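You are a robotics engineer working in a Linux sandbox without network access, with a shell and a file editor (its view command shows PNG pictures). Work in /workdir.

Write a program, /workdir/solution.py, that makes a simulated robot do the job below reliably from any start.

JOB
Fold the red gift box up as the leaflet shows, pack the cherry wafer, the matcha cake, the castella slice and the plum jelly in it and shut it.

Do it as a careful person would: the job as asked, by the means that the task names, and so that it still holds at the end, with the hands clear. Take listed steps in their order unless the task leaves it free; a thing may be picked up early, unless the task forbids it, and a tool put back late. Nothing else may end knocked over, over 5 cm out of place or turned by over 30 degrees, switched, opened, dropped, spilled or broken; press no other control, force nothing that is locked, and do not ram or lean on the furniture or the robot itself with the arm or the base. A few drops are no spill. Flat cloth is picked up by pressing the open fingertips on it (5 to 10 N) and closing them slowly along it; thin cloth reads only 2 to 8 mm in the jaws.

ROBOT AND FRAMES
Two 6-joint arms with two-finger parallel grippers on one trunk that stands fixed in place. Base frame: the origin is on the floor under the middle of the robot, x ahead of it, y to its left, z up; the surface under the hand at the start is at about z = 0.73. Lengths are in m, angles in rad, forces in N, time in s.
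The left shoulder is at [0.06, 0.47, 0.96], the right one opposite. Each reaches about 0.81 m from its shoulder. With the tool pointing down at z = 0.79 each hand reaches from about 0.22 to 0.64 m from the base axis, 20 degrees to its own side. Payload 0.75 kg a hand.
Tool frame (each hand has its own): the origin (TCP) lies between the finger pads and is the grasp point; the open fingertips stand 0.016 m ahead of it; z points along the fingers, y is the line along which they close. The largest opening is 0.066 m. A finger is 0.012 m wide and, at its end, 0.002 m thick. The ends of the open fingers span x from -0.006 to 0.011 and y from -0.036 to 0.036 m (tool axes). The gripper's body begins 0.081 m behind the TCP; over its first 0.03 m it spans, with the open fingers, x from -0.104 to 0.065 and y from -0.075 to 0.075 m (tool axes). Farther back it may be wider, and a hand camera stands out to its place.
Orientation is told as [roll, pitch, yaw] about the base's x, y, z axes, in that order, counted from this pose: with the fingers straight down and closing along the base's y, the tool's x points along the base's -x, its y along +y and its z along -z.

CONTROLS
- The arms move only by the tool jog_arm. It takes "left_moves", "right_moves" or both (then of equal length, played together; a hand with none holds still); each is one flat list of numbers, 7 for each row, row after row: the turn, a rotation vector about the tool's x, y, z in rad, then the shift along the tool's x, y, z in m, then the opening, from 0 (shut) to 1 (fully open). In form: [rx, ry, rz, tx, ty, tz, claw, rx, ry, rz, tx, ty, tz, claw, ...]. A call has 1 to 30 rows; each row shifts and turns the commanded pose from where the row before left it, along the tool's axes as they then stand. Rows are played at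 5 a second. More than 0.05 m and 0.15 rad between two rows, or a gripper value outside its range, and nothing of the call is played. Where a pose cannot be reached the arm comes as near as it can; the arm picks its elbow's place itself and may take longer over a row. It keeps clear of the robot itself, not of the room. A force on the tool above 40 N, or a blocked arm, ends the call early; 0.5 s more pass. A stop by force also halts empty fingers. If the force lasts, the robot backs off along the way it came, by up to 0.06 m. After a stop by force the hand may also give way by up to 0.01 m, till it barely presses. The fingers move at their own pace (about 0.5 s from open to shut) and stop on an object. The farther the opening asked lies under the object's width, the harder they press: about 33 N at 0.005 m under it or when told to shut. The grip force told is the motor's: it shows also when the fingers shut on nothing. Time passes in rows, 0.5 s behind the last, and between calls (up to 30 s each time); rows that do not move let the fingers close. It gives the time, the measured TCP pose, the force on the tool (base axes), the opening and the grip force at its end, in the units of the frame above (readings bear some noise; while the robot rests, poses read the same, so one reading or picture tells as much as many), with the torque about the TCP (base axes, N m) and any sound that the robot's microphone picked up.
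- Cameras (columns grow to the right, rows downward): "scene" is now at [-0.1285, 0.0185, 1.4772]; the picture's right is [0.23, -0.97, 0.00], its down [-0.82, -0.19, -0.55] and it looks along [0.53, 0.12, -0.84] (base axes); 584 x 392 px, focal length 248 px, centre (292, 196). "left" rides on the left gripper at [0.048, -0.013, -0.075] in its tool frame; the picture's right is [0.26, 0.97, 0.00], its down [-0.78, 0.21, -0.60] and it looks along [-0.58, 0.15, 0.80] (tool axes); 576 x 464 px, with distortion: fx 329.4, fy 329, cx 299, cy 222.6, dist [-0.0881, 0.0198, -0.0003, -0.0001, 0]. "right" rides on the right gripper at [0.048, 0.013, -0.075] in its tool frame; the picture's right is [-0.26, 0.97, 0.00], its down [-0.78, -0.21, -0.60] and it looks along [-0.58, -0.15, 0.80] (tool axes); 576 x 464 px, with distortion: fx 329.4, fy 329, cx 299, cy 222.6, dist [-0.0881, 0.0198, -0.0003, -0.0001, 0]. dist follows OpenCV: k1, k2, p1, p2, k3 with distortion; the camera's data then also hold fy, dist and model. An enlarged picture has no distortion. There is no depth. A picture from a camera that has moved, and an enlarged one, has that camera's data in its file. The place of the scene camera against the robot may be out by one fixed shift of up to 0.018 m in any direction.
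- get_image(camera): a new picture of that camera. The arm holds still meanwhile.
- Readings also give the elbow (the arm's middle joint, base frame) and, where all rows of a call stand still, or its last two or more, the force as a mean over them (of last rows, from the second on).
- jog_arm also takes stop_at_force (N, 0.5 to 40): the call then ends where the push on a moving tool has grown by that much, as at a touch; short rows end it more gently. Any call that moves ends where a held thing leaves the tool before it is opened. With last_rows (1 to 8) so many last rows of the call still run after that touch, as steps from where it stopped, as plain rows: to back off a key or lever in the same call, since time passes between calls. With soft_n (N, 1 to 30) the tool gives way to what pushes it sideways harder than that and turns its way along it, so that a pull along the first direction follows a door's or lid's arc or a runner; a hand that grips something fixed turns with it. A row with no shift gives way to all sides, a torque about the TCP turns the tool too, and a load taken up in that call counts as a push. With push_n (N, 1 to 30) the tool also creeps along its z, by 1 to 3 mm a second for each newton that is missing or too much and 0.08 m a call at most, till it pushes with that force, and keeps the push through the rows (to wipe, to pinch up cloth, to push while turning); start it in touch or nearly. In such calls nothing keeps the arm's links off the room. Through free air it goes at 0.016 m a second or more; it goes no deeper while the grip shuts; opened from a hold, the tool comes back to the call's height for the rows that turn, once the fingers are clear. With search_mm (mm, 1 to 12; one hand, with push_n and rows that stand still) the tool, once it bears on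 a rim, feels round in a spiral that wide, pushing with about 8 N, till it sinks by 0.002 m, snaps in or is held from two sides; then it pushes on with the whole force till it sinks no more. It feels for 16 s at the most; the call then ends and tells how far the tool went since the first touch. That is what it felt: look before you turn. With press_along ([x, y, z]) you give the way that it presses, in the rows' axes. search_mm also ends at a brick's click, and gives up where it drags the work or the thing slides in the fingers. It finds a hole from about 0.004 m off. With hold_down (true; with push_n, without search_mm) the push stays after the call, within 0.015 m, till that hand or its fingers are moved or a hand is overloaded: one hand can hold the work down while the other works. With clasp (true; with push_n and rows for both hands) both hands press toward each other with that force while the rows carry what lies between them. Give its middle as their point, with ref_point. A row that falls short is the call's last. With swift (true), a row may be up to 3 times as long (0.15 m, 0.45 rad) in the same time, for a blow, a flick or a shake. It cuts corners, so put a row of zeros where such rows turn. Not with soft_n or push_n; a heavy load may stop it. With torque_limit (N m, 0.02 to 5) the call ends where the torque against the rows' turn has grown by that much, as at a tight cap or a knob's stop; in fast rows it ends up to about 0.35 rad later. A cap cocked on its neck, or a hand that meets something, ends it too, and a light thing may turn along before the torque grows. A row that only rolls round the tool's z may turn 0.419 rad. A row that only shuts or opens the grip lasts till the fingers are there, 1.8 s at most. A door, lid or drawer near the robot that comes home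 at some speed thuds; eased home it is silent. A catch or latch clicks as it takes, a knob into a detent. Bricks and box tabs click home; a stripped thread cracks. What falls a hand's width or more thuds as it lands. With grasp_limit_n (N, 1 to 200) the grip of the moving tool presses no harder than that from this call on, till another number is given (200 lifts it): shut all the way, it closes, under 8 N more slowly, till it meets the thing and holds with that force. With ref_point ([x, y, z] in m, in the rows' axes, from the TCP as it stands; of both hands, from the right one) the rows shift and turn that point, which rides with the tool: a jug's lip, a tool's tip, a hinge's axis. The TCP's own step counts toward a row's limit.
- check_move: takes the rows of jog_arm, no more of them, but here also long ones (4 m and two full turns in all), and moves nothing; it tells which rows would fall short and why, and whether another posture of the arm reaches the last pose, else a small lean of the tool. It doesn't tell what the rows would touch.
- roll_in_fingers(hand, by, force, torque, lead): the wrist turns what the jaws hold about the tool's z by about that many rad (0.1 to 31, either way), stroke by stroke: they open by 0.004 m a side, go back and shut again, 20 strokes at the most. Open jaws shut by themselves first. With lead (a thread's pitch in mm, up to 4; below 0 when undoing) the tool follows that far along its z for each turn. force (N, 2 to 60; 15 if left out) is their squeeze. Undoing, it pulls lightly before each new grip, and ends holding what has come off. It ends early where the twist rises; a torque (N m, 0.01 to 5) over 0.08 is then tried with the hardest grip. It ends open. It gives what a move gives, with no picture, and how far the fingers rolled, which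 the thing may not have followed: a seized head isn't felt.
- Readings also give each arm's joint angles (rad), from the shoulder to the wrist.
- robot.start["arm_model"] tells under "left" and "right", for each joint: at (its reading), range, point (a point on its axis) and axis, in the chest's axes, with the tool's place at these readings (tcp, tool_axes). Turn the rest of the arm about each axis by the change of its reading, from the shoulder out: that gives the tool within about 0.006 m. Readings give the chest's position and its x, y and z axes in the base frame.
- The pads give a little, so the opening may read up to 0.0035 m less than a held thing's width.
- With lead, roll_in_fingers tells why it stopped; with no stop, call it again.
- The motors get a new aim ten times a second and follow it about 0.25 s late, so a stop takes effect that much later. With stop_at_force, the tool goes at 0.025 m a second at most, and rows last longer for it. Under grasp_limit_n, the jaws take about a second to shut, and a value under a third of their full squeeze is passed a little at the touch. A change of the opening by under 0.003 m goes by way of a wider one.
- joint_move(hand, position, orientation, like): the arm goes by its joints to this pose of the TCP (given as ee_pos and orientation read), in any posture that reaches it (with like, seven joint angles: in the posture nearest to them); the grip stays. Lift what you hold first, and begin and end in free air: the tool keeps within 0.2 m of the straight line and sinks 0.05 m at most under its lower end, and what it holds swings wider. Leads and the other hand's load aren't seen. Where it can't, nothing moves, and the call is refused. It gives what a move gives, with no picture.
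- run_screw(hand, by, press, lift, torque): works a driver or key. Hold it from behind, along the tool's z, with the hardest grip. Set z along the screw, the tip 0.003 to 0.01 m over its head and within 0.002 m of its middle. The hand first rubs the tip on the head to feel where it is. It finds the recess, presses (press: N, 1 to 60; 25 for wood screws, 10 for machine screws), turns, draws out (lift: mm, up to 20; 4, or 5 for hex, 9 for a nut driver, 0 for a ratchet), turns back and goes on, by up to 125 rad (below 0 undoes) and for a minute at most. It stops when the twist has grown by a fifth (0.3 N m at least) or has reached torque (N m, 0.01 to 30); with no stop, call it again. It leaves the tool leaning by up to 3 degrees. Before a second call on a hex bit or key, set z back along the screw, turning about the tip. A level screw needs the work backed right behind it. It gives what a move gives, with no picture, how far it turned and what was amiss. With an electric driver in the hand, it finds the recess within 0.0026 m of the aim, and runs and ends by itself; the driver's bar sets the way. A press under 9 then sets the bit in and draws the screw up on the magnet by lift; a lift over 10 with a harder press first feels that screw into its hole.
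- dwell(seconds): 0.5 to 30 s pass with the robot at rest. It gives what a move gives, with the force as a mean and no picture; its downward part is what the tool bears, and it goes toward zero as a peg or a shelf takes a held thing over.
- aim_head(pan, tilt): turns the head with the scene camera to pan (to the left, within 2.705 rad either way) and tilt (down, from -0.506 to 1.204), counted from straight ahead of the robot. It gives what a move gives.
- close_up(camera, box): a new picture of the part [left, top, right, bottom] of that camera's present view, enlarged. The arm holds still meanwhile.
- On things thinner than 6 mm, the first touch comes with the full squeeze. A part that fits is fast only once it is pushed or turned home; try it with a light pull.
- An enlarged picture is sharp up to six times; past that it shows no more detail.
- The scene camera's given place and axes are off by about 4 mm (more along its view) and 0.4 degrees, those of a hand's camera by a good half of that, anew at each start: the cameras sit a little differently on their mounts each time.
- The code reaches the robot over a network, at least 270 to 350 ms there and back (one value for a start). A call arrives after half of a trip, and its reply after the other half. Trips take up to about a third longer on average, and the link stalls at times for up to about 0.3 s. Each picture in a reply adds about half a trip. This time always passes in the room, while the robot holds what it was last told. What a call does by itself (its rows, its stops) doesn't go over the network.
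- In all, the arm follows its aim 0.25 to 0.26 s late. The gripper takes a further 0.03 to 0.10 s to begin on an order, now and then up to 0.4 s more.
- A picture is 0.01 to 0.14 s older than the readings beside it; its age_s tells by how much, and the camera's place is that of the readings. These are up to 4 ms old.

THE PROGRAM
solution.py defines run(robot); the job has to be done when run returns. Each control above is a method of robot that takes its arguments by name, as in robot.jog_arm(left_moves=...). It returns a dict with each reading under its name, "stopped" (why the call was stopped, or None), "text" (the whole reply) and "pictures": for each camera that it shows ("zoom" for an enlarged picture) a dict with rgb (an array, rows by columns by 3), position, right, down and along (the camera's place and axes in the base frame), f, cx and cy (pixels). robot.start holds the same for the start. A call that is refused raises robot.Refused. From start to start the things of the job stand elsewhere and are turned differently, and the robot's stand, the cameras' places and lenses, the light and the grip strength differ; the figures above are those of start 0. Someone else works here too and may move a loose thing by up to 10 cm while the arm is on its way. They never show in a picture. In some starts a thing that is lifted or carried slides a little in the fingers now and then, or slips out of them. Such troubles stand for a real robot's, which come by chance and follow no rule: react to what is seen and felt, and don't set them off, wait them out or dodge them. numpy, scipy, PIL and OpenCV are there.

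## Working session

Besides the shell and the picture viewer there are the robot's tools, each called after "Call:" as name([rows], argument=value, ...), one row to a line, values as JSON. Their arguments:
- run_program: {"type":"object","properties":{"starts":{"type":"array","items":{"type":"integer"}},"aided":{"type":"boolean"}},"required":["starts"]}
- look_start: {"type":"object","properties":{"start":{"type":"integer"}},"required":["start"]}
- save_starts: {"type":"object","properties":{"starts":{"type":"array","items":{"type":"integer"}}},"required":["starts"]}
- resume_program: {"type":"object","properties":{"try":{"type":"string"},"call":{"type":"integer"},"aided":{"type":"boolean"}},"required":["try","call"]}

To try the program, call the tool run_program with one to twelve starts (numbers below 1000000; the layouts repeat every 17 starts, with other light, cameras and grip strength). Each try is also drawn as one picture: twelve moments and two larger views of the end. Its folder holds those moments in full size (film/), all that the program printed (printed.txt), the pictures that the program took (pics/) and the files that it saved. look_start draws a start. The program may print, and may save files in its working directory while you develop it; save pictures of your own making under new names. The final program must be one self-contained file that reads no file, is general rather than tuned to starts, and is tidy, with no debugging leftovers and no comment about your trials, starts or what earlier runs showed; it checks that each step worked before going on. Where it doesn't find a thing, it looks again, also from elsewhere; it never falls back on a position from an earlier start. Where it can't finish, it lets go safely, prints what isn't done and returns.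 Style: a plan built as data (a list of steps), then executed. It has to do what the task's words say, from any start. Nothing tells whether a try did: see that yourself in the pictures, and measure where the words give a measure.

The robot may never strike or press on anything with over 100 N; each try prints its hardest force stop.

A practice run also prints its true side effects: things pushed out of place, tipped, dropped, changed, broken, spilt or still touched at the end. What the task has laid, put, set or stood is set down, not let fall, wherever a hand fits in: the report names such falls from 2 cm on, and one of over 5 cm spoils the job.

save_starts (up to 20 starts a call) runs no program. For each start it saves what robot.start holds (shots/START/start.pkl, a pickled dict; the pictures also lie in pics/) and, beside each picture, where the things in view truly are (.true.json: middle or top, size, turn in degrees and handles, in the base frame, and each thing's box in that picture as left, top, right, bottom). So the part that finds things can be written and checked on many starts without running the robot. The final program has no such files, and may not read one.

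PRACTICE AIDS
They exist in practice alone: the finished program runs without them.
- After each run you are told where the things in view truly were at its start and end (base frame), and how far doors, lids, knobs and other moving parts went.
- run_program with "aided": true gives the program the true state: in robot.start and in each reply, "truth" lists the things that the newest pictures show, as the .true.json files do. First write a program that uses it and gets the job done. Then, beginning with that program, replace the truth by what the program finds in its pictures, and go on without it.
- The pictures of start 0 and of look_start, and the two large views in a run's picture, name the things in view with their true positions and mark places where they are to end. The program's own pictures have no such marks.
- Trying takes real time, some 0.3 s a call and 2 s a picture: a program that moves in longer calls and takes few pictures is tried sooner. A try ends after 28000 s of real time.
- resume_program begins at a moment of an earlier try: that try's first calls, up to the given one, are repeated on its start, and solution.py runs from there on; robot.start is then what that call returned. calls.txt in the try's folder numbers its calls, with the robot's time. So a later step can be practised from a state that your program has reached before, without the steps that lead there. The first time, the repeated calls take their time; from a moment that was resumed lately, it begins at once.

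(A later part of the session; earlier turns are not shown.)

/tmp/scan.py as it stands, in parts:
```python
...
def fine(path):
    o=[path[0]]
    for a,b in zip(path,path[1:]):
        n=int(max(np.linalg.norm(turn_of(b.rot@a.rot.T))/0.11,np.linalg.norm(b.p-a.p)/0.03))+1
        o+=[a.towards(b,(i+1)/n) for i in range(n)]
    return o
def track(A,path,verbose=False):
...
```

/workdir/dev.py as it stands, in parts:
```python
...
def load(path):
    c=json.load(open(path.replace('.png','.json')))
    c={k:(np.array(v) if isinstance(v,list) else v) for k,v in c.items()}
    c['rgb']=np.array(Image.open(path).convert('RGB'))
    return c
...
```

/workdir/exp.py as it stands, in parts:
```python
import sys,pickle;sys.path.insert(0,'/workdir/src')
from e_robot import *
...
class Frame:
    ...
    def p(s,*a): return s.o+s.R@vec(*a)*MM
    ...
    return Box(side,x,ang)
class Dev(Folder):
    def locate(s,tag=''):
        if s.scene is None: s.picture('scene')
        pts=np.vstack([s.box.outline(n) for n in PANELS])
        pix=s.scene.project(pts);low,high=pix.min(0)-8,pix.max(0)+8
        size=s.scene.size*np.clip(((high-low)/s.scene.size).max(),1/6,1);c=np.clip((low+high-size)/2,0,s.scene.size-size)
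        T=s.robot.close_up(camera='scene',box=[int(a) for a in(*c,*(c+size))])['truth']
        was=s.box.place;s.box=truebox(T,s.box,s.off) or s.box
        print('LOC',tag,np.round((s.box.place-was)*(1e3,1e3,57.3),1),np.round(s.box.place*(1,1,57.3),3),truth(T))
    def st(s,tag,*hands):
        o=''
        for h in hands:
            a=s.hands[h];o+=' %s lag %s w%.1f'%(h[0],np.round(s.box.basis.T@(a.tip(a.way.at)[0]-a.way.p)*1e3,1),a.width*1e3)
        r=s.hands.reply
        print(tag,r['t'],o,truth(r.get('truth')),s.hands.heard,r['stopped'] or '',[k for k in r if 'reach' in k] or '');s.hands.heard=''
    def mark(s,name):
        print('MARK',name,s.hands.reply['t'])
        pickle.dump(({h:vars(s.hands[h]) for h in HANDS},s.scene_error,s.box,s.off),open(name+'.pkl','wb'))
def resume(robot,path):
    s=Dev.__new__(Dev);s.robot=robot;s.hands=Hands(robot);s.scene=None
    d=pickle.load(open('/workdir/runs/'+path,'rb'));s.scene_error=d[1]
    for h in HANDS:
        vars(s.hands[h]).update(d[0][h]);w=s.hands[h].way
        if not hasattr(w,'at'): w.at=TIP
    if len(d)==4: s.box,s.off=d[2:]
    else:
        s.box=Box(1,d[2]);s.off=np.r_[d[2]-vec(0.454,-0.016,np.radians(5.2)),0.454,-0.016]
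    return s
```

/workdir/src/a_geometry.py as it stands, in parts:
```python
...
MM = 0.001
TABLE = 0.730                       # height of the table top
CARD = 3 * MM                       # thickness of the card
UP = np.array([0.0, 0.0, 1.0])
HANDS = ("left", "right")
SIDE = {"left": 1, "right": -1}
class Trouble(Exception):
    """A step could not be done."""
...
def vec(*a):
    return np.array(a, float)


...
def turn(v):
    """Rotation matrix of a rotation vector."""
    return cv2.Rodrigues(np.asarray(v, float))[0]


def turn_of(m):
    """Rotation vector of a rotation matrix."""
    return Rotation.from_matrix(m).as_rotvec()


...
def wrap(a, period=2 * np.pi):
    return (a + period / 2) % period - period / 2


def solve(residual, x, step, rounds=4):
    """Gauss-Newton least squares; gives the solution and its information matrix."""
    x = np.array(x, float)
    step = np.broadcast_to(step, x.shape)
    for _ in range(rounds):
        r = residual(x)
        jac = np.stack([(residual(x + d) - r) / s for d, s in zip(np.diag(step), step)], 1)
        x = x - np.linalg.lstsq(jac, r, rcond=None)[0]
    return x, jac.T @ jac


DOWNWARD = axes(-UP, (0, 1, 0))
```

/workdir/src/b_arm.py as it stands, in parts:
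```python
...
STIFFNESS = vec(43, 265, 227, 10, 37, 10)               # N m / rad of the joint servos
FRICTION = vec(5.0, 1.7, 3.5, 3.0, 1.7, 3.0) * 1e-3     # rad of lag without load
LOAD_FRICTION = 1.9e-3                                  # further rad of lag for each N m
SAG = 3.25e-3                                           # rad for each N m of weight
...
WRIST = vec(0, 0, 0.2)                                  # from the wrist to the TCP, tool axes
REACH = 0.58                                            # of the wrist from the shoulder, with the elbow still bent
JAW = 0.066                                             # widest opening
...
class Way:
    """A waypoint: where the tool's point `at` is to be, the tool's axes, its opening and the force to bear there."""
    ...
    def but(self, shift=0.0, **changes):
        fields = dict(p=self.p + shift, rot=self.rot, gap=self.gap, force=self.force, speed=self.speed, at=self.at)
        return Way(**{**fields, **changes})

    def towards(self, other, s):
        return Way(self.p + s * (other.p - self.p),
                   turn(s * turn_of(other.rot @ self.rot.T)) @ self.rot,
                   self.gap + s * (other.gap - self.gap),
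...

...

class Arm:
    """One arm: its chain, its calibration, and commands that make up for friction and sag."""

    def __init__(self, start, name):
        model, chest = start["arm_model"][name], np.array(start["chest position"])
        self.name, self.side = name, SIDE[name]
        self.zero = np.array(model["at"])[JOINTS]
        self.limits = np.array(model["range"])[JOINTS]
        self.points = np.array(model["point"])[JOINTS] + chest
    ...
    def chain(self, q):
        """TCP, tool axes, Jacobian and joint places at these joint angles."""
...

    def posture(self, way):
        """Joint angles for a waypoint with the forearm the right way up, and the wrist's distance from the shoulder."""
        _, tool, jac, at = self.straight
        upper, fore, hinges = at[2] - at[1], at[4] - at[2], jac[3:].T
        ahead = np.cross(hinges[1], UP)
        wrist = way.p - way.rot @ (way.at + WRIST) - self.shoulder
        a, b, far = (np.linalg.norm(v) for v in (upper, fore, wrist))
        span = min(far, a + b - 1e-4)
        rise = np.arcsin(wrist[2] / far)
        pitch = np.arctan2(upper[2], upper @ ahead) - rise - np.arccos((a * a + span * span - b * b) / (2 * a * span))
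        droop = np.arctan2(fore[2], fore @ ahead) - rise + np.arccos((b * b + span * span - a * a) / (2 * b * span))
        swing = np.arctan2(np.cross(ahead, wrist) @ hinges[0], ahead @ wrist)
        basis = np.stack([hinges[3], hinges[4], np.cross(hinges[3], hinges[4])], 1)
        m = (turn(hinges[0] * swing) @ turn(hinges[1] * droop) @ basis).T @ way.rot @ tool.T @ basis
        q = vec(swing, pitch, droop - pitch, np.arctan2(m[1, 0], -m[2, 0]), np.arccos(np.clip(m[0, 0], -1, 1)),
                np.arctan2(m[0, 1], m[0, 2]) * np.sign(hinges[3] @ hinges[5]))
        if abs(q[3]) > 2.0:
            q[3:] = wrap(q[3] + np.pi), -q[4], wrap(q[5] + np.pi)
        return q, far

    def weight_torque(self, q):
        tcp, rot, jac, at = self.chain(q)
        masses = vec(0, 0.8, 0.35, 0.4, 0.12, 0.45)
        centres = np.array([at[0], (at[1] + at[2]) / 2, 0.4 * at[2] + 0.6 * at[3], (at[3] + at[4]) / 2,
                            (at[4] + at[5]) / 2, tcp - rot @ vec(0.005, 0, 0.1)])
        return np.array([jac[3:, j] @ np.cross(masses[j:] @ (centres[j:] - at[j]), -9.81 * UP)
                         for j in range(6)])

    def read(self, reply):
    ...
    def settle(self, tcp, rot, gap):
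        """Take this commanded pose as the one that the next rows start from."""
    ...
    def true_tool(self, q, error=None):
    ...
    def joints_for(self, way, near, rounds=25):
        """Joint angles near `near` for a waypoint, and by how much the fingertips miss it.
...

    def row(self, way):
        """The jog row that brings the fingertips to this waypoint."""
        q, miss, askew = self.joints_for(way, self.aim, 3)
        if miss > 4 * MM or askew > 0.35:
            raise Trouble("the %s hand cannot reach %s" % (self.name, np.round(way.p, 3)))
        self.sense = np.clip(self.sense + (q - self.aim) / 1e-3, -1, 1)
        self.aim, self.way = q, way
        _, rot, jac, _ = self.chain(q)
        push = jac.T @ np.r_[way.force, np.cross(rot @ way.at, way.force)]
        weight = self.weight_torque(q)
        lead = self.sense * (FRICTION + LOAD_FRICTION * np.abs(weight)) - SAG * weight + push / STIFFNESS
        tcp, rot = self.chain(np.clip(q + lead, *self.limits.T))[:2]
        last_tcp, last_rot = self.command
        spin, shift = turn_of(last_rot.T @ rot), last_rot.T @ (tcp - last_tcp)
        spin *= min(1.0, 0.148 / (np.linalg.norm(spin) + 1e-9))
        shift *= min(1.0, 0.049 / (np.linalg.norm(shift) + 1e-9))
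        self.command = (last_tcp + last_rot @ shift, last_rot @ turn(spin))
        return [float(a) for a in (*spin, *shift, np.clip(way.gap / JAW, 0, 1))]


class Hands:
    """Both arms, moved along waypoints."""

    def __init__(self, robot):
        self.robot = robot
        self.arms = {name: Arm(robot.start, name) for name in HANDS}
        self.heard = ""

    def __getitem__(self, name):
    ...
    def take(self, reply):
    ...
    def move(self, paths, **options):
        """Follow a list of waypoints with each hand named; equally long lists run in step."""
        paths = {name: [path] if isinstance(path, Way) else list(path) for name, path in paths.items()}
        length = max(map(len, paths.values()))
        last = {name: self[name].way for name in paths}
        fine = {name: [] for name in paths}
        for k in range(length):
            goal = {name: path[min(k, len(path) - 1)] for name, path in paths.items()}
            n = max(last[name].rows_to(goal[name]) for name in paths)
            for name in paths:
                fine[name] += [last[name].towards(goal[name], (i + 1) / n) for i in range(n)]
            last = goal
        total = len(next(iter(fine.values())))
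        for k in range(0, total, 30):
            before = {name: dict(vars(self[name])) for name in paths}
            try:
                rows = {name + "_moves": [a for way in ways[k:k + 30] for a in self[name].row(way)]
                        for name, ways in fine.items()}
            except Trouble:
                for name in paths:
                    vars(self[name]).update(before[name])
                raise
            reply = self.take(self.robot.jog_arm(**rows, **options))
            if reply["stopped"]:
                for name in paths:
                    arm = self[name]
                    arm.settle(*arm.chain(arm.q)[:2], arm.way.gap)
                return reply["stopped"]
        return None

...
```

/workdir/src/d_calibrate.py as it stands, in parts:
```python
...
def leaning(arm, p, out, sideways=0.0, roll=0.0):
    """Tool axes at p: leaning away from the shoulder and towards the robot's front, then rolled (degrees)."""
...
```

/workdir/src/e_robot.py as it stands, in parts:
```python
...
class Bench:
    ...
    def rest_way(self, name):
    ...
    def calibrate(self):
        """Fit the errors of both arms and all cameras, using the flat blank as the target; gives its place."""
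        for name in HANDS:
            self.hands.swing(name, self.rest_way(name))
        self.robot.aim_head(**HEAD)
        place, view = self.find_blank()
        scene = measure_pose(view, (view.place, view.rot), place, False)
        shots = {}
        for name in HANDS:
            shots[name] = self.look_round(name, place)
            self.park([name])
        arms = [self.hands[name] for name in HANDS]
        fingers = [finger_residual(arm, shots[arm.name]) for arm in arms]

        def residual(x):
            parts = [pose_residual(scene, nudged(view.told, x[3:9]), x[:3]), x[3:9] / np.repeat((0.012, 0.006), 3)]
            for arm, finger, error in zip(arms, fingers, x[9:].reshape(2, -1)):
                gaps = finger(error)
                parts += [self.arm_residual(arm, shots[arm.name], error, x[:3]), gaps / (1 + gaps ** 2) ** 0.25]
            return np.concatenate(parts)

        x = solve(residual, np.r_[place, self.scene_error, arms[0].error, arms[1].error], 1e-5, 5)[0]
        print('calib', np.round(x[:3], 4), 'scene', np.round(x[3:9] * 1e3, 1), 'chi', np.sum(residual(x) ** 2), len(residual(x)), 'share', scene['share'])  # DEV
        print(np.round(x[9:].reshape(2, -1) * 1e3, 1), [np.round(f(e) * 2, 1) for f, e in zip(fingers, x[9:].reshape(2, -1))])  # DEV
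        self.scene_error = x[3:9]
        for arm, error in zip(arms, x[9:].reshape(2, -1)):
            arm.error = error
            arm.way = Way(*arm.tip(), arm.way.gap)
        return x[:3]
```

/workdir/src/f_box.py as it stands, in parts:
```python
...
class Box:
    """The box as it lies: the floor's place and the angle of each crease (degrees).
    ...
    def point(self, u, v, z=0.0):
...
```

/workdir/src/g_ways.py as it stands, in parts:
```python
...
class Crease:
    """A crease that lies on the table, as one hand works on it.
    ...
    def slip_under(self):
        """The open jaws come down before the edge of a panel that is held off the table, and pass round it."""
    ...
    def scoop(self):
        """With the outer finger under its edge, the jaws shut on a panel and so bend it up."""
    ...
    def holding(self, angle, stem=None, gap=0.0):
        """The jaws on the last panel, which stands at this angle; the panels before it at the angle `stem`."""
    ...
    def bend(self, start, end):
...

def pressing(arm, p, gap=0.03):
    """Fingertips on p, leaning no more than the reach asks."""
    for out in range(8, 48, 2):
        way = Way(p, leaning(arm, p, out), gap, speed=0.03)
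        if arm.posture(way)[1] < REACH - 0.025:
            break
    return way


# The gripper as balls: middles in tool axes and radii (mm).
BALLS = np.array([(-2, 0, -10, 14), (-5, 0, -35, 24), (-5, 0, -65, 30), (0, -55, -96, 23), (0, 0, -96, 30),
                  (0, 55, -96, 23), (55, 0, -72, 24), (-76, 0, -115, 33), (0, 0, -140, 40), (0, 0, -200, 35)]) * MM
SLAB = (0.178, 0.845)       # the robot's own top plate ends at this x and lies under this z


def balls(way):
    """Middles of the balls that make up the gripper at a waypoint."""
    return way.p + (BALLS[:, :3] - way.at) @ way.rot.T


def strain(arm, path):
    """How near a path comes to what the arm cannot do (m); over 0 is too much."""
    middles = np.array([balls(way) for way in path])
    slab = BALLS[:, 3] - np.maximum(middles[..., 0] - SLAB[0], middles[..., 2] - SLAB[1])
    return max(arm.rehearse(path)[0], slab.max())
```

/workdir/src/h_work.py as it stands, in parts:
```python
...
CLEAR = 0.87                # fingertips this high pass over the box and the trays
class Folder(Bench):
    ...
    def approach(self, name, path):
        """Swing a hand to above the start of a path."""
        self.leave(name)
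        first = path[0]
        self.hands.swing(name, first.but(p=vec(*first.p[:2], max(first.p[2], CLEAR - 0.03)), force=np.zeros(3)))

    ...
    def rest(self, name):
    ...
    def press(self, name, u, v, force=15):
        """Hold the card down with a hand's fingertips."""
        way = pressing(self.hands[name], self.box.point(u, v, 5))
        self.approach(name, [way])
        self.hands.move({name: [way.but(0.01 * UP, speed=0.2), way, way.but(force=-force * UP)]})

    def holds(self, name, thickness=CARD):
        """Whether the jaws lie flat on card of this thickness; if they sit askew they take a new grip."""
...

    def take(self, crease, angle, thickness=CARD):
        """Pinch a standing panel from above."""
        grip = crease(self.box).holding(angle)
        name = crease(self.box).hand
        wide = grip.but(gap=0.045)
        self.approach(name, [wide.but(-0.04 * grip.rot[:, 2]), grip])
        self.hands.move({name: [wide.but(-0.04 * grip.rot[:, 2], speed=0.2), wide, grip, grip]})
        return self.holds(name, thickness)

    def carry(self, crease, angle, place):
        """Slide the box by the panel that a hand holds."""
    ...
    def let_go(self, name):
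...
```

```bash
cd /workdir && python3 - <<'E'
def sub(path,a,b,n=1):
    s=open(path).read();assert a in s,(path,a);open(path,'w').write(s.replace(a,b) if n==0 else s.replace(a,b,n))
s=open('src/b_arm.py').read()
i=s.index('    def row(self, way):');j=s.index('class Hands:')
s=s[:i]+'''    def track(self, ways, q):
        """Joint angles along closely spaced waypoints, from q on."""
        steps = []
        for way in ways:
            q, miss, askew = self.joints_for(way, q, 3)
            if miss > 4 * MM or askew > 0.3:
                raise Trouble("the %s hand cannot reach %s" % (self.name, np.round(way.p, 3)))
            steps.append((way, q))
        return steps

    def sweep(self, goal):
        """Waypoints and joint angles that take the fingertips straight to a goal while the wrist turns evenly."""
        end, miss, _ = self.joints_for(goal, self.posture(goal)[0])
        if miss > 4 * MM:
            raise Trouble("the %s hand cannot reach %s" % (self.name, np.round(goal.p, 3)))
        here, change = self.way.but(p=self.way.p + self.way.rot @ (goal.at - self.way.at), at=goal.at), end - self.aim
        count = int(max(np.linalg.norm(goal.p - here.p) / 0.038, np.linalg.norm(change[3:]) / 0.115,
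                        np.linalg.norm(turn_of(goal.rot @ here.rot.T)) / 0.1)) + 2
        steps = []
        for s in np.linspace(0, 1, count + 1)[1:]:
            way, q = here.towards(goal, s), self.aim + s * change
            for _ in range(6):
                tcp, rot = self.true_tool(q)
                jac = self.chain(q)[2][:3, :3]
                q[:3] += np.linalg.solve(jac.T @ jac + 1e-3 * np.eye(3), jac.T @ (way.p - tcp - rot @ way.at))
                q[2] = max(q[2], 0.55)
            steps.append((way.but(rot=rot), q))
        return steps + [(goal, end)]

    def row(self, way, q):
        """The jog row that brings the arm to these joint angles while it bears the waypoint's force."""
        self.sense = np.clip(self.sense + (q - self.aim) / 1e-3, -1, 1)
        self.aim, self.way = q, way
        _, rot, jac, _ = self.chain(q)
        push = jac.T @ np.r_[way.force, np.cross(rot @ way.at, way.force)]
        weight = self.weight_torque(q)
        lead = self.sense * (FRICTION + LOAD_FRICTION * np.abs(weight)) - SAG * weight + push / STIFFNESS
        tcp, rot = self.chain(np.clip(q + lead, *self.limits.T))[:2]
        last_tcp, last_rot = self.command
        spin, shift = turn_of(last_rot.T @ rot), last_rot.T @ (tcp - last_tcp)
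        spin *= min(1.0, 0.148 / (np.linalg.norm(spin) + 1e-9))
        shift *= min(1.0, 0.049 / (np.linalg.norm(shift) + 1e-9))
        self.command = (last_tcp + last_rot @ shift, last_rot @ turn(spin))
        return [float(a) for a in (*spin, *shift, np.clip(way.gap / JAW, 0, 1))]


'''+s[j:]
i=s.index('        total = len(next(iter(fine.values())))')
s=s[:i]+'''        return self.play({name: self[name].track(ways, self[name].aim) for name, ways in fine.items()}, **options)

    def play(self, steps, **options):
        """Send equally long lists of waypoints and joint angles to the robot; gives why it stopped early, if it did."""
        for k in range(0, len(next(iter(steps.values()))), 30):
            rows = {name + "_moves": [a for step in steps[name][k:k + 30] for a in self[name].row(*step)]
                    for name in steps}
            reply = self.take(self.robot.jog_arm(**rows, **options))
            for name in steps:
                arm = self[name]
                if reply["stopped"]:
                    arm.settle(*arm.chain(arm.q)[:2], arm.way.gap)
                elif np.abs(arm.q - arm.aim).max() > 0.6:
                    print('BRANCH', name, np.round(arm.q, 2), np.round(arm.aim, 2))  # DEV
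            if reply["stopped"]:
                return reply["stopped"]
        return None

    def swing(self, name, way):
        """Go through free air to a waypoint, in the posture with the forearm the right way up."""
        return self.play({name: self[name].sweep(way)})

    def jump(self, name, way):
        """Go by the joints to a waypoint in free air; the robot's command is known afterwards."""
        arm = self[name]
        q = arm.joints_for(way, arm.posture(way)[0])[0]
        tcp, rot = arm.chain(q)[:2]
        self.take(self.robot.joint_move(
            hand=name, position=tcp.tolist(), like=np.insert(q, 2, 0.0).tolist(),
            orientation=Rotation.from_matrix(rot @ DOWNWARD).as_euler("xyz").tolist()))
        arm.settle(tcp, rot, arm.way.gap)
'''
open('src/b_arm.py','w').write(s)
sub('src/e_robot.py','self.hands.swing(name, self.rest_way(name))','self.hands.jump(name, self.rest_way(name))')
E
cat > solution.py <<'E'
import sys;sys.path.insert(0,'/workdir')
from exp import *
def run(robot):
    s=resume(robot,'032_start6/near.pkl');H=s.hands;F,L='right','left'
    near=lambda b:Crease(b,'near side',L,55,-1,30)
    print(s.take(near,s.box.angles['near side']));s.st('take',L)
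    s.carry(near,76,vec(0.37,-0.05,np.radians(-22)));s.locate()
    c=Crease(s.box,'far side',F,-55,1,40)
    s.approach(F,c.slip_under()+c.scoop()+c.bend(48,130));s.st('app',F)
    H.move({L:near(s.box).bend(76,58)});s.st('lever',L);s.locate()
    H.move({F:c.slip_under()});s.st('under',F)
    H.move({L:near(s.box).bend(58,70)});s.st('lower',L)
    H.move({F:c.scoop()});s.st('scoop',F);print(s.holds(F))
    s.let_go(L);s.rest(L)
    H.move({F:c.bend(48,131)});H.take(robot.dwell(seconds=5));s.st('130',F)
    H.move({F:c.bend(131,90)})
    far=lambda b:Crease(b,'far side',F,-55,1,40)
    s.carry(far,90,vec(0.385,-0.05,np.radians(5)))
    H.move({F:far(s.box).bend(90,78)})
    s.let_go(F);s.rest(F);s.mark('far');s.locate()
E
python3 - <<'E'
import sys;sys.path.insert(0,'/workdir')
from exp import *
class R: start=pickle.load(open('/workdir/shots/6/start.pkl','rb'))
s=resume(R,'032_start6/near.pkl');print(s.box.angles)
E
```

```text
{'floor': 0.0, 'front wall': 0.1, 'wall top': -0.0, 'inner wall': -0.0, 'back wall': 0.0, 'lid': 0.0, 'flap': -0.0, 'near side': 0.0, 'near front ear': -0.0, 'near back ear': 0.0, 'near wing': 0.0, 'far side': 0.0, 'far front ear': 0.0, 'far back ear': 0.0, 'far wing': 1.3}
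```

```bash
cd /workdir && sed -i "s/    near=lambda b:Crease(b,'near side',L,55,-1,30)/    s.box.angles['near side']=76;near=lambda b:Crease(b,'near side',L,55,-1,30)/" solution.py
```

```text
(no output)
```

Call:
resume_program(try="032_start6", call=52, aided=true)

```text
start 6: the program crashed; ended at 150 s after 14 calls; force stops 0; side effects: none; picture: runs/033_start6/film.png
truly, at the start (base frame, m): red gift box middle [0.454, -0.016, 0.731], turned 5.0 degrees; cherry wafer middle [0.376, 0.439, 0.743], turned -66.0 degrees; red gift box inside top [0.454, -0.014, 0.733], turned 5.0 degrees; matcha cake middle [0.369, -0.412, 0.743], turned 13.0 degrees; castella slice middle [0.469, 0.476, 0.743], turned -71.0 degrees; plum jelly middle [0.341, -0.316, 0.743], turned 22.0 degrees; red gift box left front ear middle [0.349, -0.134, 0.731], turned to -0.0 degrees (shut 90.0, open 0.0); red gift box left side middle [0.339, -0.027, 0.731], turned to 0.0 degrees (shut 90.0, open 0.0); red gift box left lid wing middle [0.329, 0.183, 0.731], turned to 0.0 degrees (shut 90.0, open 0.0); red gift box front wall middle [0.464, -0.121, 0.731], turned to -0.0 degrees (shut 90.0, open 0.0); red gift box lid middle [0.434, 0.19, 0.731], turned to 0.0 degrees (shut 90.0, open 0.0); red gift box wall top middle [0.466, -0.148, 0.731], turned to -0.0 degrees (shut 90.0, open 0.0); red gift box inner wall middle [0.469, -0.175, 0.731], turned to 0.0 degrees (shut 90.0, open 0.0); red gift box lid flap middle [0.425, 0.285, 0.731], turned to 0.0 degrees (shut 90.0, open 0.0); red gift box left back ear middle [0.329, 0.078, 0.731], turned to 0.0 degrees (shut 90.0, open 0.0); red gift box back wall middle [0.444, 0.09, 0.731], turned to -0.0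 degrees (shut 90.0, open 0.0)
truly, at the end (base frame, m): red gift box middle [0.372, -0.044, 0.732], turned -21.0 degrees; cherry wafer middle [0.376, 0.439, 0.743], turned -66.0 degrees; red gift box inside top [0.373, -0.043, 0.733], turned -21.0 degrees; matcha cake middle [0.369, -0.413, 0.743], turned 13.0 degrees; castella slice middle [0.469, 0.476, 0.743], turned -71.0 degrees; plum jelly middle [0.34, -0.318, 0.743], turned 22.0 degrees; red gift box right front ear middle [0.442, -0.186, 0.732], turned to 1.1 degrees (shut 90.0, open 0.0); red gift box right side middle [0.48, -0.085, 0.732], turned to -0.0 degrees (shut 90.0, open 0.0); red gift box front wall middle [0.335, -0.143, 0.732], turned to 0.5 degrees (shut 90.0, open 0.0); red gift box wall top middle [0.325, -0.169, 0.732], turned to 0.0 degrees (shut 90.0, open 0.0); red gift box inner wall middle [0.316, -0.194, 0.732], turned to -0.0 degrees (shut 90.0, open 0.0); red gift box right back ear middle [0.517, 0.014, 0.732], turned to 0.7 degrees (shut 90.0, open 0.0); red gift box back wall middle [0.409, 0.055, 0.732], turned to 0.0 degrees (shut 90.0, open 0.0); red gift box left front ear middle [0.241, -0.11, 0.754], turned to -0.0 degrees (shut 90.0, open 0.0); red gift box left side middle [0.278, -0.009, 0.754], turned to 69.5 degrees (shut 90.0, open 0.0); brown sweets tray middle [0.354, -0.365, 0.737], turned 17.0 degrees
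truly, parts that move: red gift box left front ear turns from 90 (shut) to 0 (open) degrees: -0 at the start, -0 to -0 on the way, -0 at the end; red gift box left side turns from 90 (shut) to 0 (open) degrees: 0 at the start, 0 to 130.2 on the way, 69.5 at the end; red gift box left lid wing turns from 90 (shut) to 0 (open) degrees: 0 at the start, 0 to 0 on the way, 0 at the end; red gift box front wall turns from 90 (shut) to 0 (open) degrees: -0 at the start, -0 to 1.2 on the way, 0.5 at the end; red gift box lid turns from 90 (shut) to 0 (open) degrees: 0 at the start, -0.3 to 0 on the way, -0.3 at the end; red gift box wall top turns from 90 (shut) to 0 (open) degrees: -0 at the start, -0 to -0 on the way, 0 at the end; red gift box inner wall turns from 90 (shut) to 0 (open) degrees: 0 at the start, 0 to 0 on the way, -0 at the end; red gift box lid flap turns from 90 (shut) to 0 (open) degrees: 0 at the start, 0 to 0 on the way, -0 at the end
True
take 124.2  l lag [-1.3 -1.3  0.4] w1.8 box [0.423, -0.037, 0.731] 0 tilt 0; Lside 75.4; Rside 0.6   
LOC  [6.8 6.7 1.7] [  0.377  -0.043 -20.252] box [0.371, -0.044, 0.732] -20 tilt 0; Lside 75.9; Rside 0.6
app 131.5  r lag [-1.1 -2.2 -1.5] w63.5 box [0.371, -0.043, 0.732] -21 tilt 0; Lside 75.9; Rside 0.6   
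lever 133.5  l lag [ 3.7 -0.9  4.5] w1.9 box [0.371, -0.044, 0.733] -21 tilt 1; Lside 63.9; back wall -1.2; Rfront ear 1; Rside 0.6; front wall 1.2   
LOC  [-0.3 -0.5 -0.4] [  0.376  -0.044 -20.605] box [0.371, -0.044, 0.733] -21 tilt 1; Lside 63.9; back wall -1.3; Rfront ear 1; Rside 0.6; front wall 1.2
under 136.4  r lag [3.3 0.  1.1] w63.5 box [0.37, -0.044, 0.733] -21 tilt 1; Rfront ear 1.1; Lside 64; back wall -1.3; front wall 1.1   
lower 137.9  l lag [ 0.3 -0.9  0.7] w1.8 box [0.372, -0.044, 0.732] -20 tilt 1; Rfront ear 1.1; Lside 69.6; back wall 0.6   
scoop 140.7  r lag [ 0.9 -0.5 -0.4] w0.0 box [0.372, -0.044, 0.732] -21 tilt 0; Rfront ear 1.1; Lside 69.5   
False
Traceback (most recent call last):
  File "solution.py", line 15, in run
    H.move({F:c.bend(48,131)});H.take(robot.dwell(seconds=5));s.st('130',F)
    ~~~~~~^^^^^^^^^^^^^^^^^^^^
  File "/workdir/src/b_arm.py", line 251, in move
    return self.play({name: self[name].track(ways, self[name].aim) for name, ways in fine.items()}, **options)
                            ~~~~~~~~~~~~~~~~^^^^^^^^^^^^^^^^^^^^^^
  File "/workdir/src/b_arm.py", line 181, in track
    raise Trouble("the %s hand cannot reach %s" % (self.name, np.round(way.p, 3)))
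a_geometry.Trouble: the right hand cannot reach [ 0.425 -0.12   0.754]
```

```bash
cd /workdir && python3 - <<'E'
def sub(path,a,b,n=1):
    s=open(path).read();assert a in s,(path,a);open(path,'w').write(s.replace(a,b) if n==0 else s.replace(a,b,n))
sub('exp.py',"""s.hands.heard=''
    def mark(s,name):
        print('MARK',name,s.hands.reply['t'])
        pickle""","""s.hands.heard=''
        s.mark('%.1f'%r['t'])
    def mark(s,name):
        pickle""")
sub('exp.py',"""    d=pickle.load(open('/workdir/runs/'+path,'rb'));""","""    if not path.endswith('.pkl'): path=glob.glob('/workdir/runs/%s*'%path)[0][14:]+'/%.1f.pkl'%robot.start['t']
    d=pickle.load(open('/workdir/runs/'+path,'rb'));""")
sub('exp.py',"import sys,pickle;","import sys,pickle,glob;")
sub('exp.py',"print(tag,r['t'],o,","print(tag,r['t'],'#%d'%s.robot.n,o,")
sub('exp.py',"class Dev(Folder):","""class Count:
    def __init__(s,r,n=0): s.r=r;s.n=n;s.start=r.start;s.Refused=getattr(r,'Refused',Exception)
    def __getattr__(s,k):
        f=getattr(s.r,k)
        def g(**a):
            s.n+=1;return f(**a)
        return g
class Dev(Folder):""")
sub('exp.py',"def resume(robot,path):\n    s=Dev.__new__(Dev);","def resume(robot,path,n=0):\n    robot=Count(robot,n);s=Dev.__new__(Dev);")
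E
cat > solution.py <<'E'
import sys;sys.path.insert(0,'/workdir')
from exp import *
def run(robot):
    s=resume(robot,'032_start6/near.pkl',52);H=s.hands;F,L='right','left';robot=s.robot
    s.box.angles['near side']=76;near=lambda b:Crease(b,'near side',L,55,-1,30)
    print(s.take(near,s.box.angles['near side']));s.st('take',L)
    s.carry(near,76,vec(0.37,-0.05,np.radians(-22)));s.locate()
    c=Crease(s.box,'far side',F,-55,1,40)
    s.approach(F,c.slip_under()+c.scoop()+c.bend(48,130));s.st('app',F)
    a=76
    for b in (58,50,42,34,70):
        H.move({L:near(s.box).bend(a,b)});s.st('lever %d'%b,L);a=b
        print([t['centre'][2] for t in H.reply['truth'] if t['name']=='red gift box right side'],H[L].q,H[L].aim,np.degrees(turn_of(H[L].tip()[1]@H[L].way.rot.T)))
    s.locate()
E
```

```text
(no output)
```

Call:
resume_program(try="032_start6", call=52, aided=true)

```text
start 6: the program crashed; ended at 135 s after 8 calls; force stops 0; side effects: gb box left side is still touched; picture: runs/034_start6/film.png
truly, at the start (base frame, m): red gift box middle [0.454, -0.016, 0.731], turned 5.0 degrees; cherry wafer middle [0.376, 0.439, 0.743], turned -66.0 degrees; red gift box inside top [0.454, -0.014, 0.733], turned 5.0 degrees; matcha cake middle [0.369, -0.412, 0.743], turned 13.0 degrees; castella slice middle [0.469, 0.476, 0.743], turned -71.0 degrees; plum jelly middle [0.341, -0.316, 0.743], turned 22.0 degrees; red gift box left front ear middle [0.349, -0.134, 0.731], turned to -0.0 degrees (shut 90.0, open 0.0); red gift box left side middle [0.339, -0.027, 0.731], turned to 0.0 degrees (shut 90.0, open 0.0); red gift box left lid wing middle [0.329, 0.183, 0.731], turned to 0.0 degrees (shut 90.0, open 0.0); red gift box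 front wall middle [0.464, -0.121, 0.731], turned to -0.0 degrees (shut 90.0, open 0.0); red gift box lid middle [0.434, 0.19, 0.731], turned to 0.0 degrees (shut 90.0, open 0.0); red gift box wall top middle [0.466, -0.148, 0.731], turned to -0.0 degrees (shut 90.0, open 0.0); red gift box inner wall middle [0.469, -0.175, 0.731], turned to 0.0 degrees (shut 90.0, open 0.0); red gift box lid flap middle [0.425, 0.285, 0.731], turned to 0.0 degrees (shut 90.0, open 0.0); red gift box left back ear middle [0.329, 0.078, 0.731], turned to 0.0 degrees (shut 90.0, open 0.0); red gift box back wall middle [0.444, 0.09, 0.731], turned to -0.0 degrees (shut 90.0, open 0.0)
truly, at the end (base frame, m): red gift box middle [0.37, -0.044, 0.734], turned -20.0 degrees; cherry wafer middle [0.376, 0.439, 0.743], turned -66.0 degrees; red gift box inside top [0.371, -0.043, 0.735], turned -20.0 degrees; matcha cake middle [0.369, -0.413, 0.743], turned 13.0 degrees; castella slice middle [0.469, 0.476, 0.743], turned -71.0 degrees; plum jelly middle [0.34, -0.317, 0.743], turned 22.0 degrees; red gift box left back ear middle [0.31, 0.089, 0.758], turned to 0.0 degrees (shut 90.0, open 0.0); red gift box left side middle [0.274, -0.009, 0.755], turned to 62.7 degrees (shut 90.0, open 0.0); red gift box back wall middle [0.407, 0.055, 0.736], turned to -1.3 degrees (shut 90.0, open 0.0); red gift box right front ear middle [0.441, -0.185, 0.732], turned to 1.5 degrees (shut 90.0, open 0.0); red gift box right side middle [0.479, -0.085, 0.734], turned to 0.6 degrees (shut 90.0, open 0.0); red gift box left lid wing middle [0.344, 0.188, 0.736], turned to 0.0 degrees (shut 90.0, open 0.0); red gift box left front ear middle [0.236, -0.11, 0.752], turned to -0.0 degrees (shut 90.0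, open 0.0); red gift box lid middle [0.442, 0.149, 0.736], turned to -0.4 degrees (shut 90.0, open 0.0); red gift box front wall middle [0.333, -0.144, 0.731], turned to 1.6 degrees (shut 90.0, open 0.0); red gift box wall top middle [0.324, -0.169, 0.732], turned to 0.0 degrees (shut 90.0, open 0.0)
truly, parts that move: red gift box left front ear turns from 90 (shut) to 0 (open) degrees: -0 at the start, -0 to -0 on the way, -0 at the end; red gift box left side turns from 90 (shut) to 0 (open) degrees: 0 at the start, 0 to 75.7 on the way, 62.7 at the end; red gift box left lid wing turns from 90 (shut) to 0 (open) degrees: 0 at the start, 0 to 0 on the way, 0 at the end; red gift box front wall turns from 90 (shut) to 0 (open) degrees: -0 at the start, -0.1 to 1.6 on the way, 1.6 at the end; red gift box lid turns from 90 (shut) to 0 (open) degrees: 0 at the start, -0.4 to 0.2 on the way, -0.4 at the end; red gift box wall top turns from 90 (shut) to 0 (open) degrees: -0 at the start, -0 to -0 on the way, 0 at the end; red gift box inner wall turns from 90 (shut) to 0 (open) degrees: 0 at the start, 0 to 0 on the way, -0 at the end; red gift box lid flap turns from 90 (shut) to 0 (open) degrees: 0 at the start, 0 to 0 on the way, -0 at the end
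True
take 124.3 #54  l lag [-1.8 -0.6 -0.5] w1.8 box [0.422, -0.037, 0.732] 0 tilt 0; Lside 75.7; Rside 0.7   
LOC  [7.4 5.8 2. ] [  0.377  -0.044 -19.953] box [0.372, -0.045, 0.733] -20 tilt 0; Lside 75.6; Rside 0.7
app 131.7 #58  r lag [-0.5 -1.5 -1.1] w64.0 box [0.372, -0.044, 0.733] -20 tilt 0; Lside 75.6; Rside 0.6   
lever 58 133.6 #59  l lag [ 2.5 -0.7  3.1] w1.8 box [0.37, -0.045, 0.733] -20 tilt 1; Lside 64.3; back wall -1.1; Rfront ear 0.8; Rside 0.6; front wall 0.9   
[0.733] [ 1.0147  0.5466  2.041   1.9967  0.2197 -2.9964] [ 1.0187  0.5503  2.0435  1.9923  0.2138 -3.0143] [ 3.3413  5.4129 -0.4845]
lever 50 135.1 #60  l lag [ 5.  -0.4  7. ] w2.0 box [0.37, -0.044, 0.734] -20 tilt 2; Lside 62.7; back wall -1.3; Rfront ear 1.5; Rside 0.6; front wall 1.6   
[0.734] [ 1.0315  0.5373  2.037   1.9461  0.1749 -2.984 ] [ 1.0385  0.5493  2.0404  1.952   0.1718 -3.0143] [ 8.3219 10.4901 -1.6484]
Traceback (most recent call last):
  File "solution.py", line 12, in run
    H.move({L:near(s.box).bend(a,b)});s.st('lever %d'%b,L);a=b
    ~~~~~~^^^^^^^^^^^^^^^^^^^^^^^^^^^
  File "/workdir/src/b_arm.py", line 251, in move
    return self.play({name: self[name].track(ways, self[name].aim) for name, ways in fine.items()}, **options)
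                            ~~~~~~~~~~~~~~~~^^^^^^^^^^^^^^^^^^^^^^
  File "/workdir/src/b_arm.py", line 181, in track
    raise Trouble("the %s hand cannot reach %s" % (self.name, np.round(way.p, 3)))
a_geometry.Trouble: the left hand cannot reach [0.29  0.046 0.753]
```

```bash
cd /workdir && python3 - <<'E'
import sys;sys.path.insert(0,'/workdir')
from exp import *
st=pickle.load(open('/workdir/shots/6/start.pkl','rb'))
for h in HANDS:
    A=Arm(st,h);print(A.limits.T);print(A.straight[3],A.straight[2][3:].T,A.straight[1])
E
python3 - <<'E'
def sub(path,a,b,n=1):
    s=open(path).read();assert a in s,(path,a);open(path,'w').write(s.replace(a,b) if n==0 else s.replace(a,b,n))
s=open('/workdir/src/b_arm.py').read()
i=s.index('    def posture(self, way):');j=s.index('    def weight_torque')
s=s[:i]+'''    def postures(self, tcp, rot):
        """Joint angles along paths of tool poses (the last axis before the vectors runs along a path).

        Gives them for the wrist bent either way, with how ill each path suits the arm (over 1 is doubtful)."""
        _, tool, jac, at = self.straight
        upper, fore, hinges = at[2] - at[1], at[4] - at[2], jac[3:].T
        ahead = np.cross(hinges[1], UP)
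        wrist = tcp - rot @ WRIST - self.shoulder - self.error[6:9]
        a, b, far = np.linalg.norm(upper), np.linalg.norm(fore), np.linalg.norm(wrist, axis=-1)
        span, rise = np.clip(far, 0.05, a + b - 1e-4), np.arcsin(wrist[..., 2] / far)
        pitch = np.arctan2(upper[2], upper @ ahead) - rise - np.arccos((a * a + span ** 2 - b * b) / (2 * a * span))
        droop = np.arctan2(fore[2], fore @ ahead) - rise + np.arccos((b * b + span ** 2 - a * a) / (2 * b * span))
        swing = np.arctan2(np.cross(ahead, wrist) @ hinges[0], wrist @ ahead)
        basis = np.stack([hinges[3], hinges[4], np.cross(hinges[3], hinges[4])], 1)
        m = basis.T @ turns(hinges[1], -droop) @ turns(hinges[0], -swing) @ rot @ tool.T @ basis
        q = np.stack([swing, pitch, droop - pitch, np.arctan2(m[..., 1, 0], -m[..., 2, 0]),
                      np.arccos(np.clip(m[..., 0, 0], -1, 1)),
                      np.arctan2(m[..., 0, 1], m[..., 0, 2]) * np.sign(hinges[3] @ hinges[5])], -1)
        q = np.unwrap(np.stack([q, q * (1, 1, 1, 1, -1, 1) + (0, 0, 0, np.pi, 0, np.pi)]), axis=-2)
        middle = (q.max(-2, keepdims=True) + q.min(-2, keepdims=True)) / 2
        q = q + wrap(middle) - middle - self.error[:6]
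        room = np.minimum(q - self.limits[:, 0], self.limits[:, 1] - q).min(-1)
        strain = (excess(far, REACH - 0.03, REACH) + excess(np.abs(q[..., 4]), 0.6, 0.25) + excess(room, 0.35, 0.12)
                  + 0.2 * excess(np.abs(q[..., 3]), 1.2, 2.4))
        return q, strain.max(-1)

    def posture(self, path):
        """The best joint angles to begin a path with."""
        q, strain = self.postures(*poses(path))
        return q[strain.argmin(), 0]

'''+s[j:]
s=s.replace('''    def sweep(self, goal):
        """Waypoints and joint angles that take the fingertips straight to a goal while the wrist turns evenly."""
        end, miss, _ = self.joints_for(goal, self.posture(goal)[0])
''','''    def sweep(self, path):
        """Waypoints and joint angles that take the fingertips straight to a path's start, the wrist turning evenly."""
        goal = path[0]
        end, miss, _ = self.joints_for(goal, self.posture(path))
''')
s=s.replace('''    def swing(self, name, way):
        """Go through free air to a waypoint, in the posture with the forearm the right way up."""
        return self.play({name: self[name].sweep(way)})''','''    def swing(self, name, path):
        """Go through free air to the start of a path, in the posture that suits the path."""
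        return self.play({name: self[name].sweep(path)})''')
s=s.replace("arm.posture(way)[0])[0]","arm.posture([way]))[0]")
s=s.replace('''class Arm:''','''def poses(path):
    """TCP places and tool axes along a path, closely enough spaced to follow the wrist."""
    ways = list(path[:1])
    for a, b in zip(path, path[1:]):
        n = int(np.linalg.norm(turn_of(b.rot @ a.rot.T)) / 0.25) + 1
        ways += [a.towards(b, (k + 1) / n) for k in range(n)]
    return np.array([w.p - w.rot @ w.at for w in ways]), np.array([w.rot for w in ways])


class Arm:''')
open('/workdir/src/b_arm.py','w').write(s)
sub('/workdir/src/a_geometry.py','''def turn_of(m):
    """Rotation vector of a rotation matrix."""
    return Rotation.from_matrix(m).as_rotvec()
''','''def turns(axis, angles):
    """Rotation matrices about one axis by many angles."""
    k, angles = np.cross(np.eye(3), axis), np.asarray(angles)[..., None, None]
    return np.eye(3) + np.sin(angles) * k + (1 - np.cos(angles)) * (k @ k)


def turn_of(m):
    """Rotation vector of a rotation matrix."""
    return Rotation.from_matrix(m).as_rotvec()
''')
sub('/workdir/src/a_geometry.py','''def solve(''','''def excess(value, easy, hard):
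    """A cost that is 0 up to the easy value and 1 at the hard one."""
    return np.maximum((value - easy) / (hard - easy), 0) ** 2


def solve(''')
s=open('/workdir/src/g_ways.py').read()
i=s.index('def pressing(')
s=s[:i]+'''# The gripper as balls: middles in tool axes and radii (mm).
BALLS = np.array([(-2, 0, -10, 14), (-5, 0, -35, 24), (-5, 0, -65, 30), (0, -55, -96, 23), (0, 0, -96, 30),
                  (0, 55, -96, 23), (55, 0, -72, 24), (-76, 0, -115, 33), (0, 0, -140, 40), (0, 0, -200, 35)]) * MM
SLAB = (0.178, 0.845)       # the robot's own top plate ends at this x and lies under this z


def balls(tcp, rot):
    """Middles of the balls that make up the gripper."""
    return tcp[..., None, :] + BALLS[:, :3] @ np.swapaxes(rot, -1, -2)


def strain(arm, tcp, rot):
    """How ill paths of tool poses suit an arm, the robot's own body and the table (over 1 is doubtful)."""
    middles = balls(tcp, rot)
    slab = (np.maximum(middles[..., 0] - SLAB[0], middles[..., 2] - SLAB[1]) - BALLS[:, 3]).min((-1, -2))
    table = (middles[..., 2] - TABLE - BALLS[:, 3])[..., 3:].min((-1, -2))
    return arm.postures(tcp, rot)[1].min(0) + excess(slab, 0.015, 0.002) + excess(table, 0.015, 0.004)


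def crowding(first, second):
    """How near two grippers come along their paths of tool poses (over 1 is doubtful)."""
    a, b = balls(*first)[:, None, :, None], balls(*second)[None, :, None]
    return excess((np.linalg.norm(a - b, axis=-1) - BALLS[:, 3] - BALLS[:, 3:]).min(), 0.025, 0.005)
'''
open('/workdir/src/g_ways.py','w').write(s)
sub('/workdir/src/h_work.py',"self.hands.swing(name, first.but(p=vec(*first.p[:2], max(first.p[2], CLEAR - 0.03)), force=np.zeros(3)))","self.hands.swing(name, [first.but(p=vec(*first.p[:2], max(first.p[2], CLEAR - 0.03)), force=np.zeros(3)), *path])")
sub('/workdir/src/h_work.py',"self.hands.swing(name, self.rest_way(name))","self.hands.swing(name, [self.rest_way(name)])")
sub('/workdir/src/h_work.py',"""        way = pressing(self.hands[name], self.box.point(u, v, 5))
""","""        arm, p = self.hands[name], self.box.point(u, v, 5)
        way = min((Way(p, leaning(arm, p, out), 0.03, speed=0.03) for out in range(4, 48, 3)),
                  key=lambda way: strain(arm, *poses([way])) + way.rot[2, 2])
""")
sub('/workdir/src/h_work.py',"def take(self, crease, angle, thickness=CARD):","def take(self, crease, angle, then=(), thickness=CARD):")
sub('/workdir/src/h_work.py',"self.approach(name, [wide.but(-0.04 * grip.rot[:, 2]), grip])","self.approach(name, [wide.but(-0.04 * grip.rot[:, 2]), grip, *then])")
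E
cat > /tmp/t1.py <<'E'
import sys;sys.path.insert(0,'/workdir')
from exp import *
class R: start=pickle.load(open('/workdir/shots/6/start.pkl','rb'))
s=resume(R,'032_start6/near.pkl')
A=s.hands['left'];w=Crease(s.box,'near side','left',55,-1,30).holding(76);q=A.posture([w]);print(q,A.joints_for(w,q))
import itertools
def top(h,fn,opts,n=3):
    r=sorted((float(strain(s.hands[h],*poses(fn(*o)))),o) for o in itertools.product(*opts))
    return ' '.join('%.1f%s'%x for x in r[:n])
for x,yaw in itertools.product((0.36,0.39),(-22,-10,0,10,22)):
    b=Box(1,(x,-0.05,np.radians(yaw)));print(x,yaw)
    for h in HANDS:
        sg=SIDE[h]
        print('   lever',h,top(h,lambda *o:Crease(b,'near side',h,*o).bend(76,45),((0,55*sg),(1,-1),range(-30,31,15)),2),end='')
        def far(*o):
            c=Crease(b,'far side',h,*o);return c.slip_under()+c.scoop()+c.bend(48,131)
        print('   far',top(h,far,((55*sg,),(1,-1),range(-40,41,10)),2))
E
python3 /tmp/t1.py
```

```text
[[-3.0543 -1.8151  0.0349 -3.0543 -1.8326 -3.0543]
 [ 3.0543  1.2217  3.1067  3.0543  2.1991  3.0543]]
[[0.06   0.4699 0.912 ]
 [0.06   0.4699 0.9601]
 [0.1195 0.4699 1.2601]
 [0.1195 0.4699 1.46  ]
 [0.1194 0.4699 1.56  ]
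 [0.1194 0.4699 1.6648]] [[ 0.  0. -1.]
 [-0.  1.  0.]
 [-0.  1.  0.]
 [ 0. -0. -1.]
 [ 0.  1. -0.]
 [ 0. -0. -1.]] [[ 1.      0.0008 -0.0008]
 [-0.0008  1.      0.0001]
 [ 0.0008 -0.0001  1.    ]]
[[-3.0543 -1.8151  0.0349 -3.0543 -1.8326 -3.0543]
 [ 3.0543  1.2217  3.1067  3.0543  2.1991  3.0543]]
[[ 0.06   -0.4701  0.9121]
 [ 0.06   -0.4701  0.9601]
 [ 0.1196 -0.4701  1.2601]
 [ 0.1196 -0.47    1.4601]
 [ 0.1196 -0.4701  1.5601]
 [ 0.1196 -0.4701  1.6649]] [[ 0.      0.      1.    ]
 [-0.      1.      0.    ]
 [-0.      1.      0.    ]
 [-0.     -0.      1.    ]
 [-0.0001  1.     -0.    ]
 [-0.0001  0.      1.    ]] [[ 1.     -0.0009 -0.0008]
 [ 0.0009  1.      0.    ]
 [ 0.0008 -0.      1.    ]]
[ 1.0129  0.6141  1.8213  0.55    0.2034 -1.1393] (array([ 1.0131,  0.6172,  1.8203,  0.5457,  0.2031, -1.1354]), np.float64(4.597300566899608e-08), np.float64(7.7331111683607e-05))
0.36 -22
   lever left 5.9(55, 1, -30) 7.4(55, -1, 30)   far 50.2(55, 1, -40) 51.6(55, -1, 40)
   lever right 21.3(0, 1, -15) 22.4(0, 1, -30)   far 0.7(-55, 1, 20) 1.0(-55, 1, 40)
0.36 -10
   lever left 20.4(55, -1, 30) 27.1(0, -1, 30)   far 29.7(55, 1, -40) 30.8(55, -1, 40)
   lever right 26.4(0, 1, -30) 28.1(0, -1, 30)   far 1.0(-55, 1, 40) 2.5(-55, 1, 30)
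0.36 0
   lever left 36.6(0, -1, 30) 37.5(55, -1, 30)   far 16.9(55, 1, -40) 17.8(55, -1, 40)
   lever right 33.7(-55, 1, -30) 34.3(0, 1, -30)   far 5.8(-55, -1, -40) 6.9(-55, 1, 40)
0.36 10
   lever left 41.0(0, 1, -30) 41.8(0, -1, 30)   far 6.5(55, -1, 40) 12.7(55, -1, 30)
   lever right 19.3(-55, 1, 30) 26.6(0, 1, 30)   far 16.0(-55, -1, -40) 16.7(-55, 1, 40)
0.36 22
   lever left 38.3(0, -1, 15) 38.9(0, 1, -15)   far 1.2(55, -1, 30) 2.5(55, -1, 40)
   lever right 3.5(-55, -1, -30) 6.5(-55, 1, 30)   far 28.5(-55, -1, -40) 29.3(-55, 1, 40)
0.39 -22
   lever left 2.5(55, 1, -30) 4.0(55, -1, 30)   far 61.5(55, 1, -40) 63.0(55, -1, 40)
   lever right 8.3(-55, 1, -30) 9.0(-55, -1, 30)   far 1.2(-55, 1, 40) 1.8(-55, 1, 20)
0.39 -10
   lever left 8.5(55, -1, 30) 9.9(55, -1, 15)   far 38.3(55, 1, -40) 39.7(55, -1, 40)
   lever right 11.0(0, 1, -30) 11.3(-55, 1, -30)   far 3.0(-55, 1, 40) 3.9(-55, -1, -40)
0.39 0
   lever left 16.2(0, -1, 30) 16.7(55, -1, 30)   far 22.9(55, 1, -40) 24.0(55, -1, 40)
   lever right 15.1(-55, 1, -30) 15.4(-55, -1, 30)   far 12.8(-55, -1, -40) 13.4(-55, 1, 40)
0.39 10
   lever left 17.4(0, -1, 30) 17.7(0, 1, -30)   far 12.3(55, 1, -40) 13.1(55, -1, 40)
   lever right 7.0(-55, 1, 30) 9.3(0, 1, 30)   far 22.1(-55, -1, -40) 22.9(-55, 1, 40)
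0.39 22
   lever left 16.0(0, -1, 30) 16.3(0, -1, 15)   far 2.9(55, -1, 40) 4.3(55, -1, 30)
   lever right 0.9(-55, -1, -30) 3.2(-55, 1, 30)   far 37.3(-55, -1, -40) 38.3(-55, 1, 40)
```

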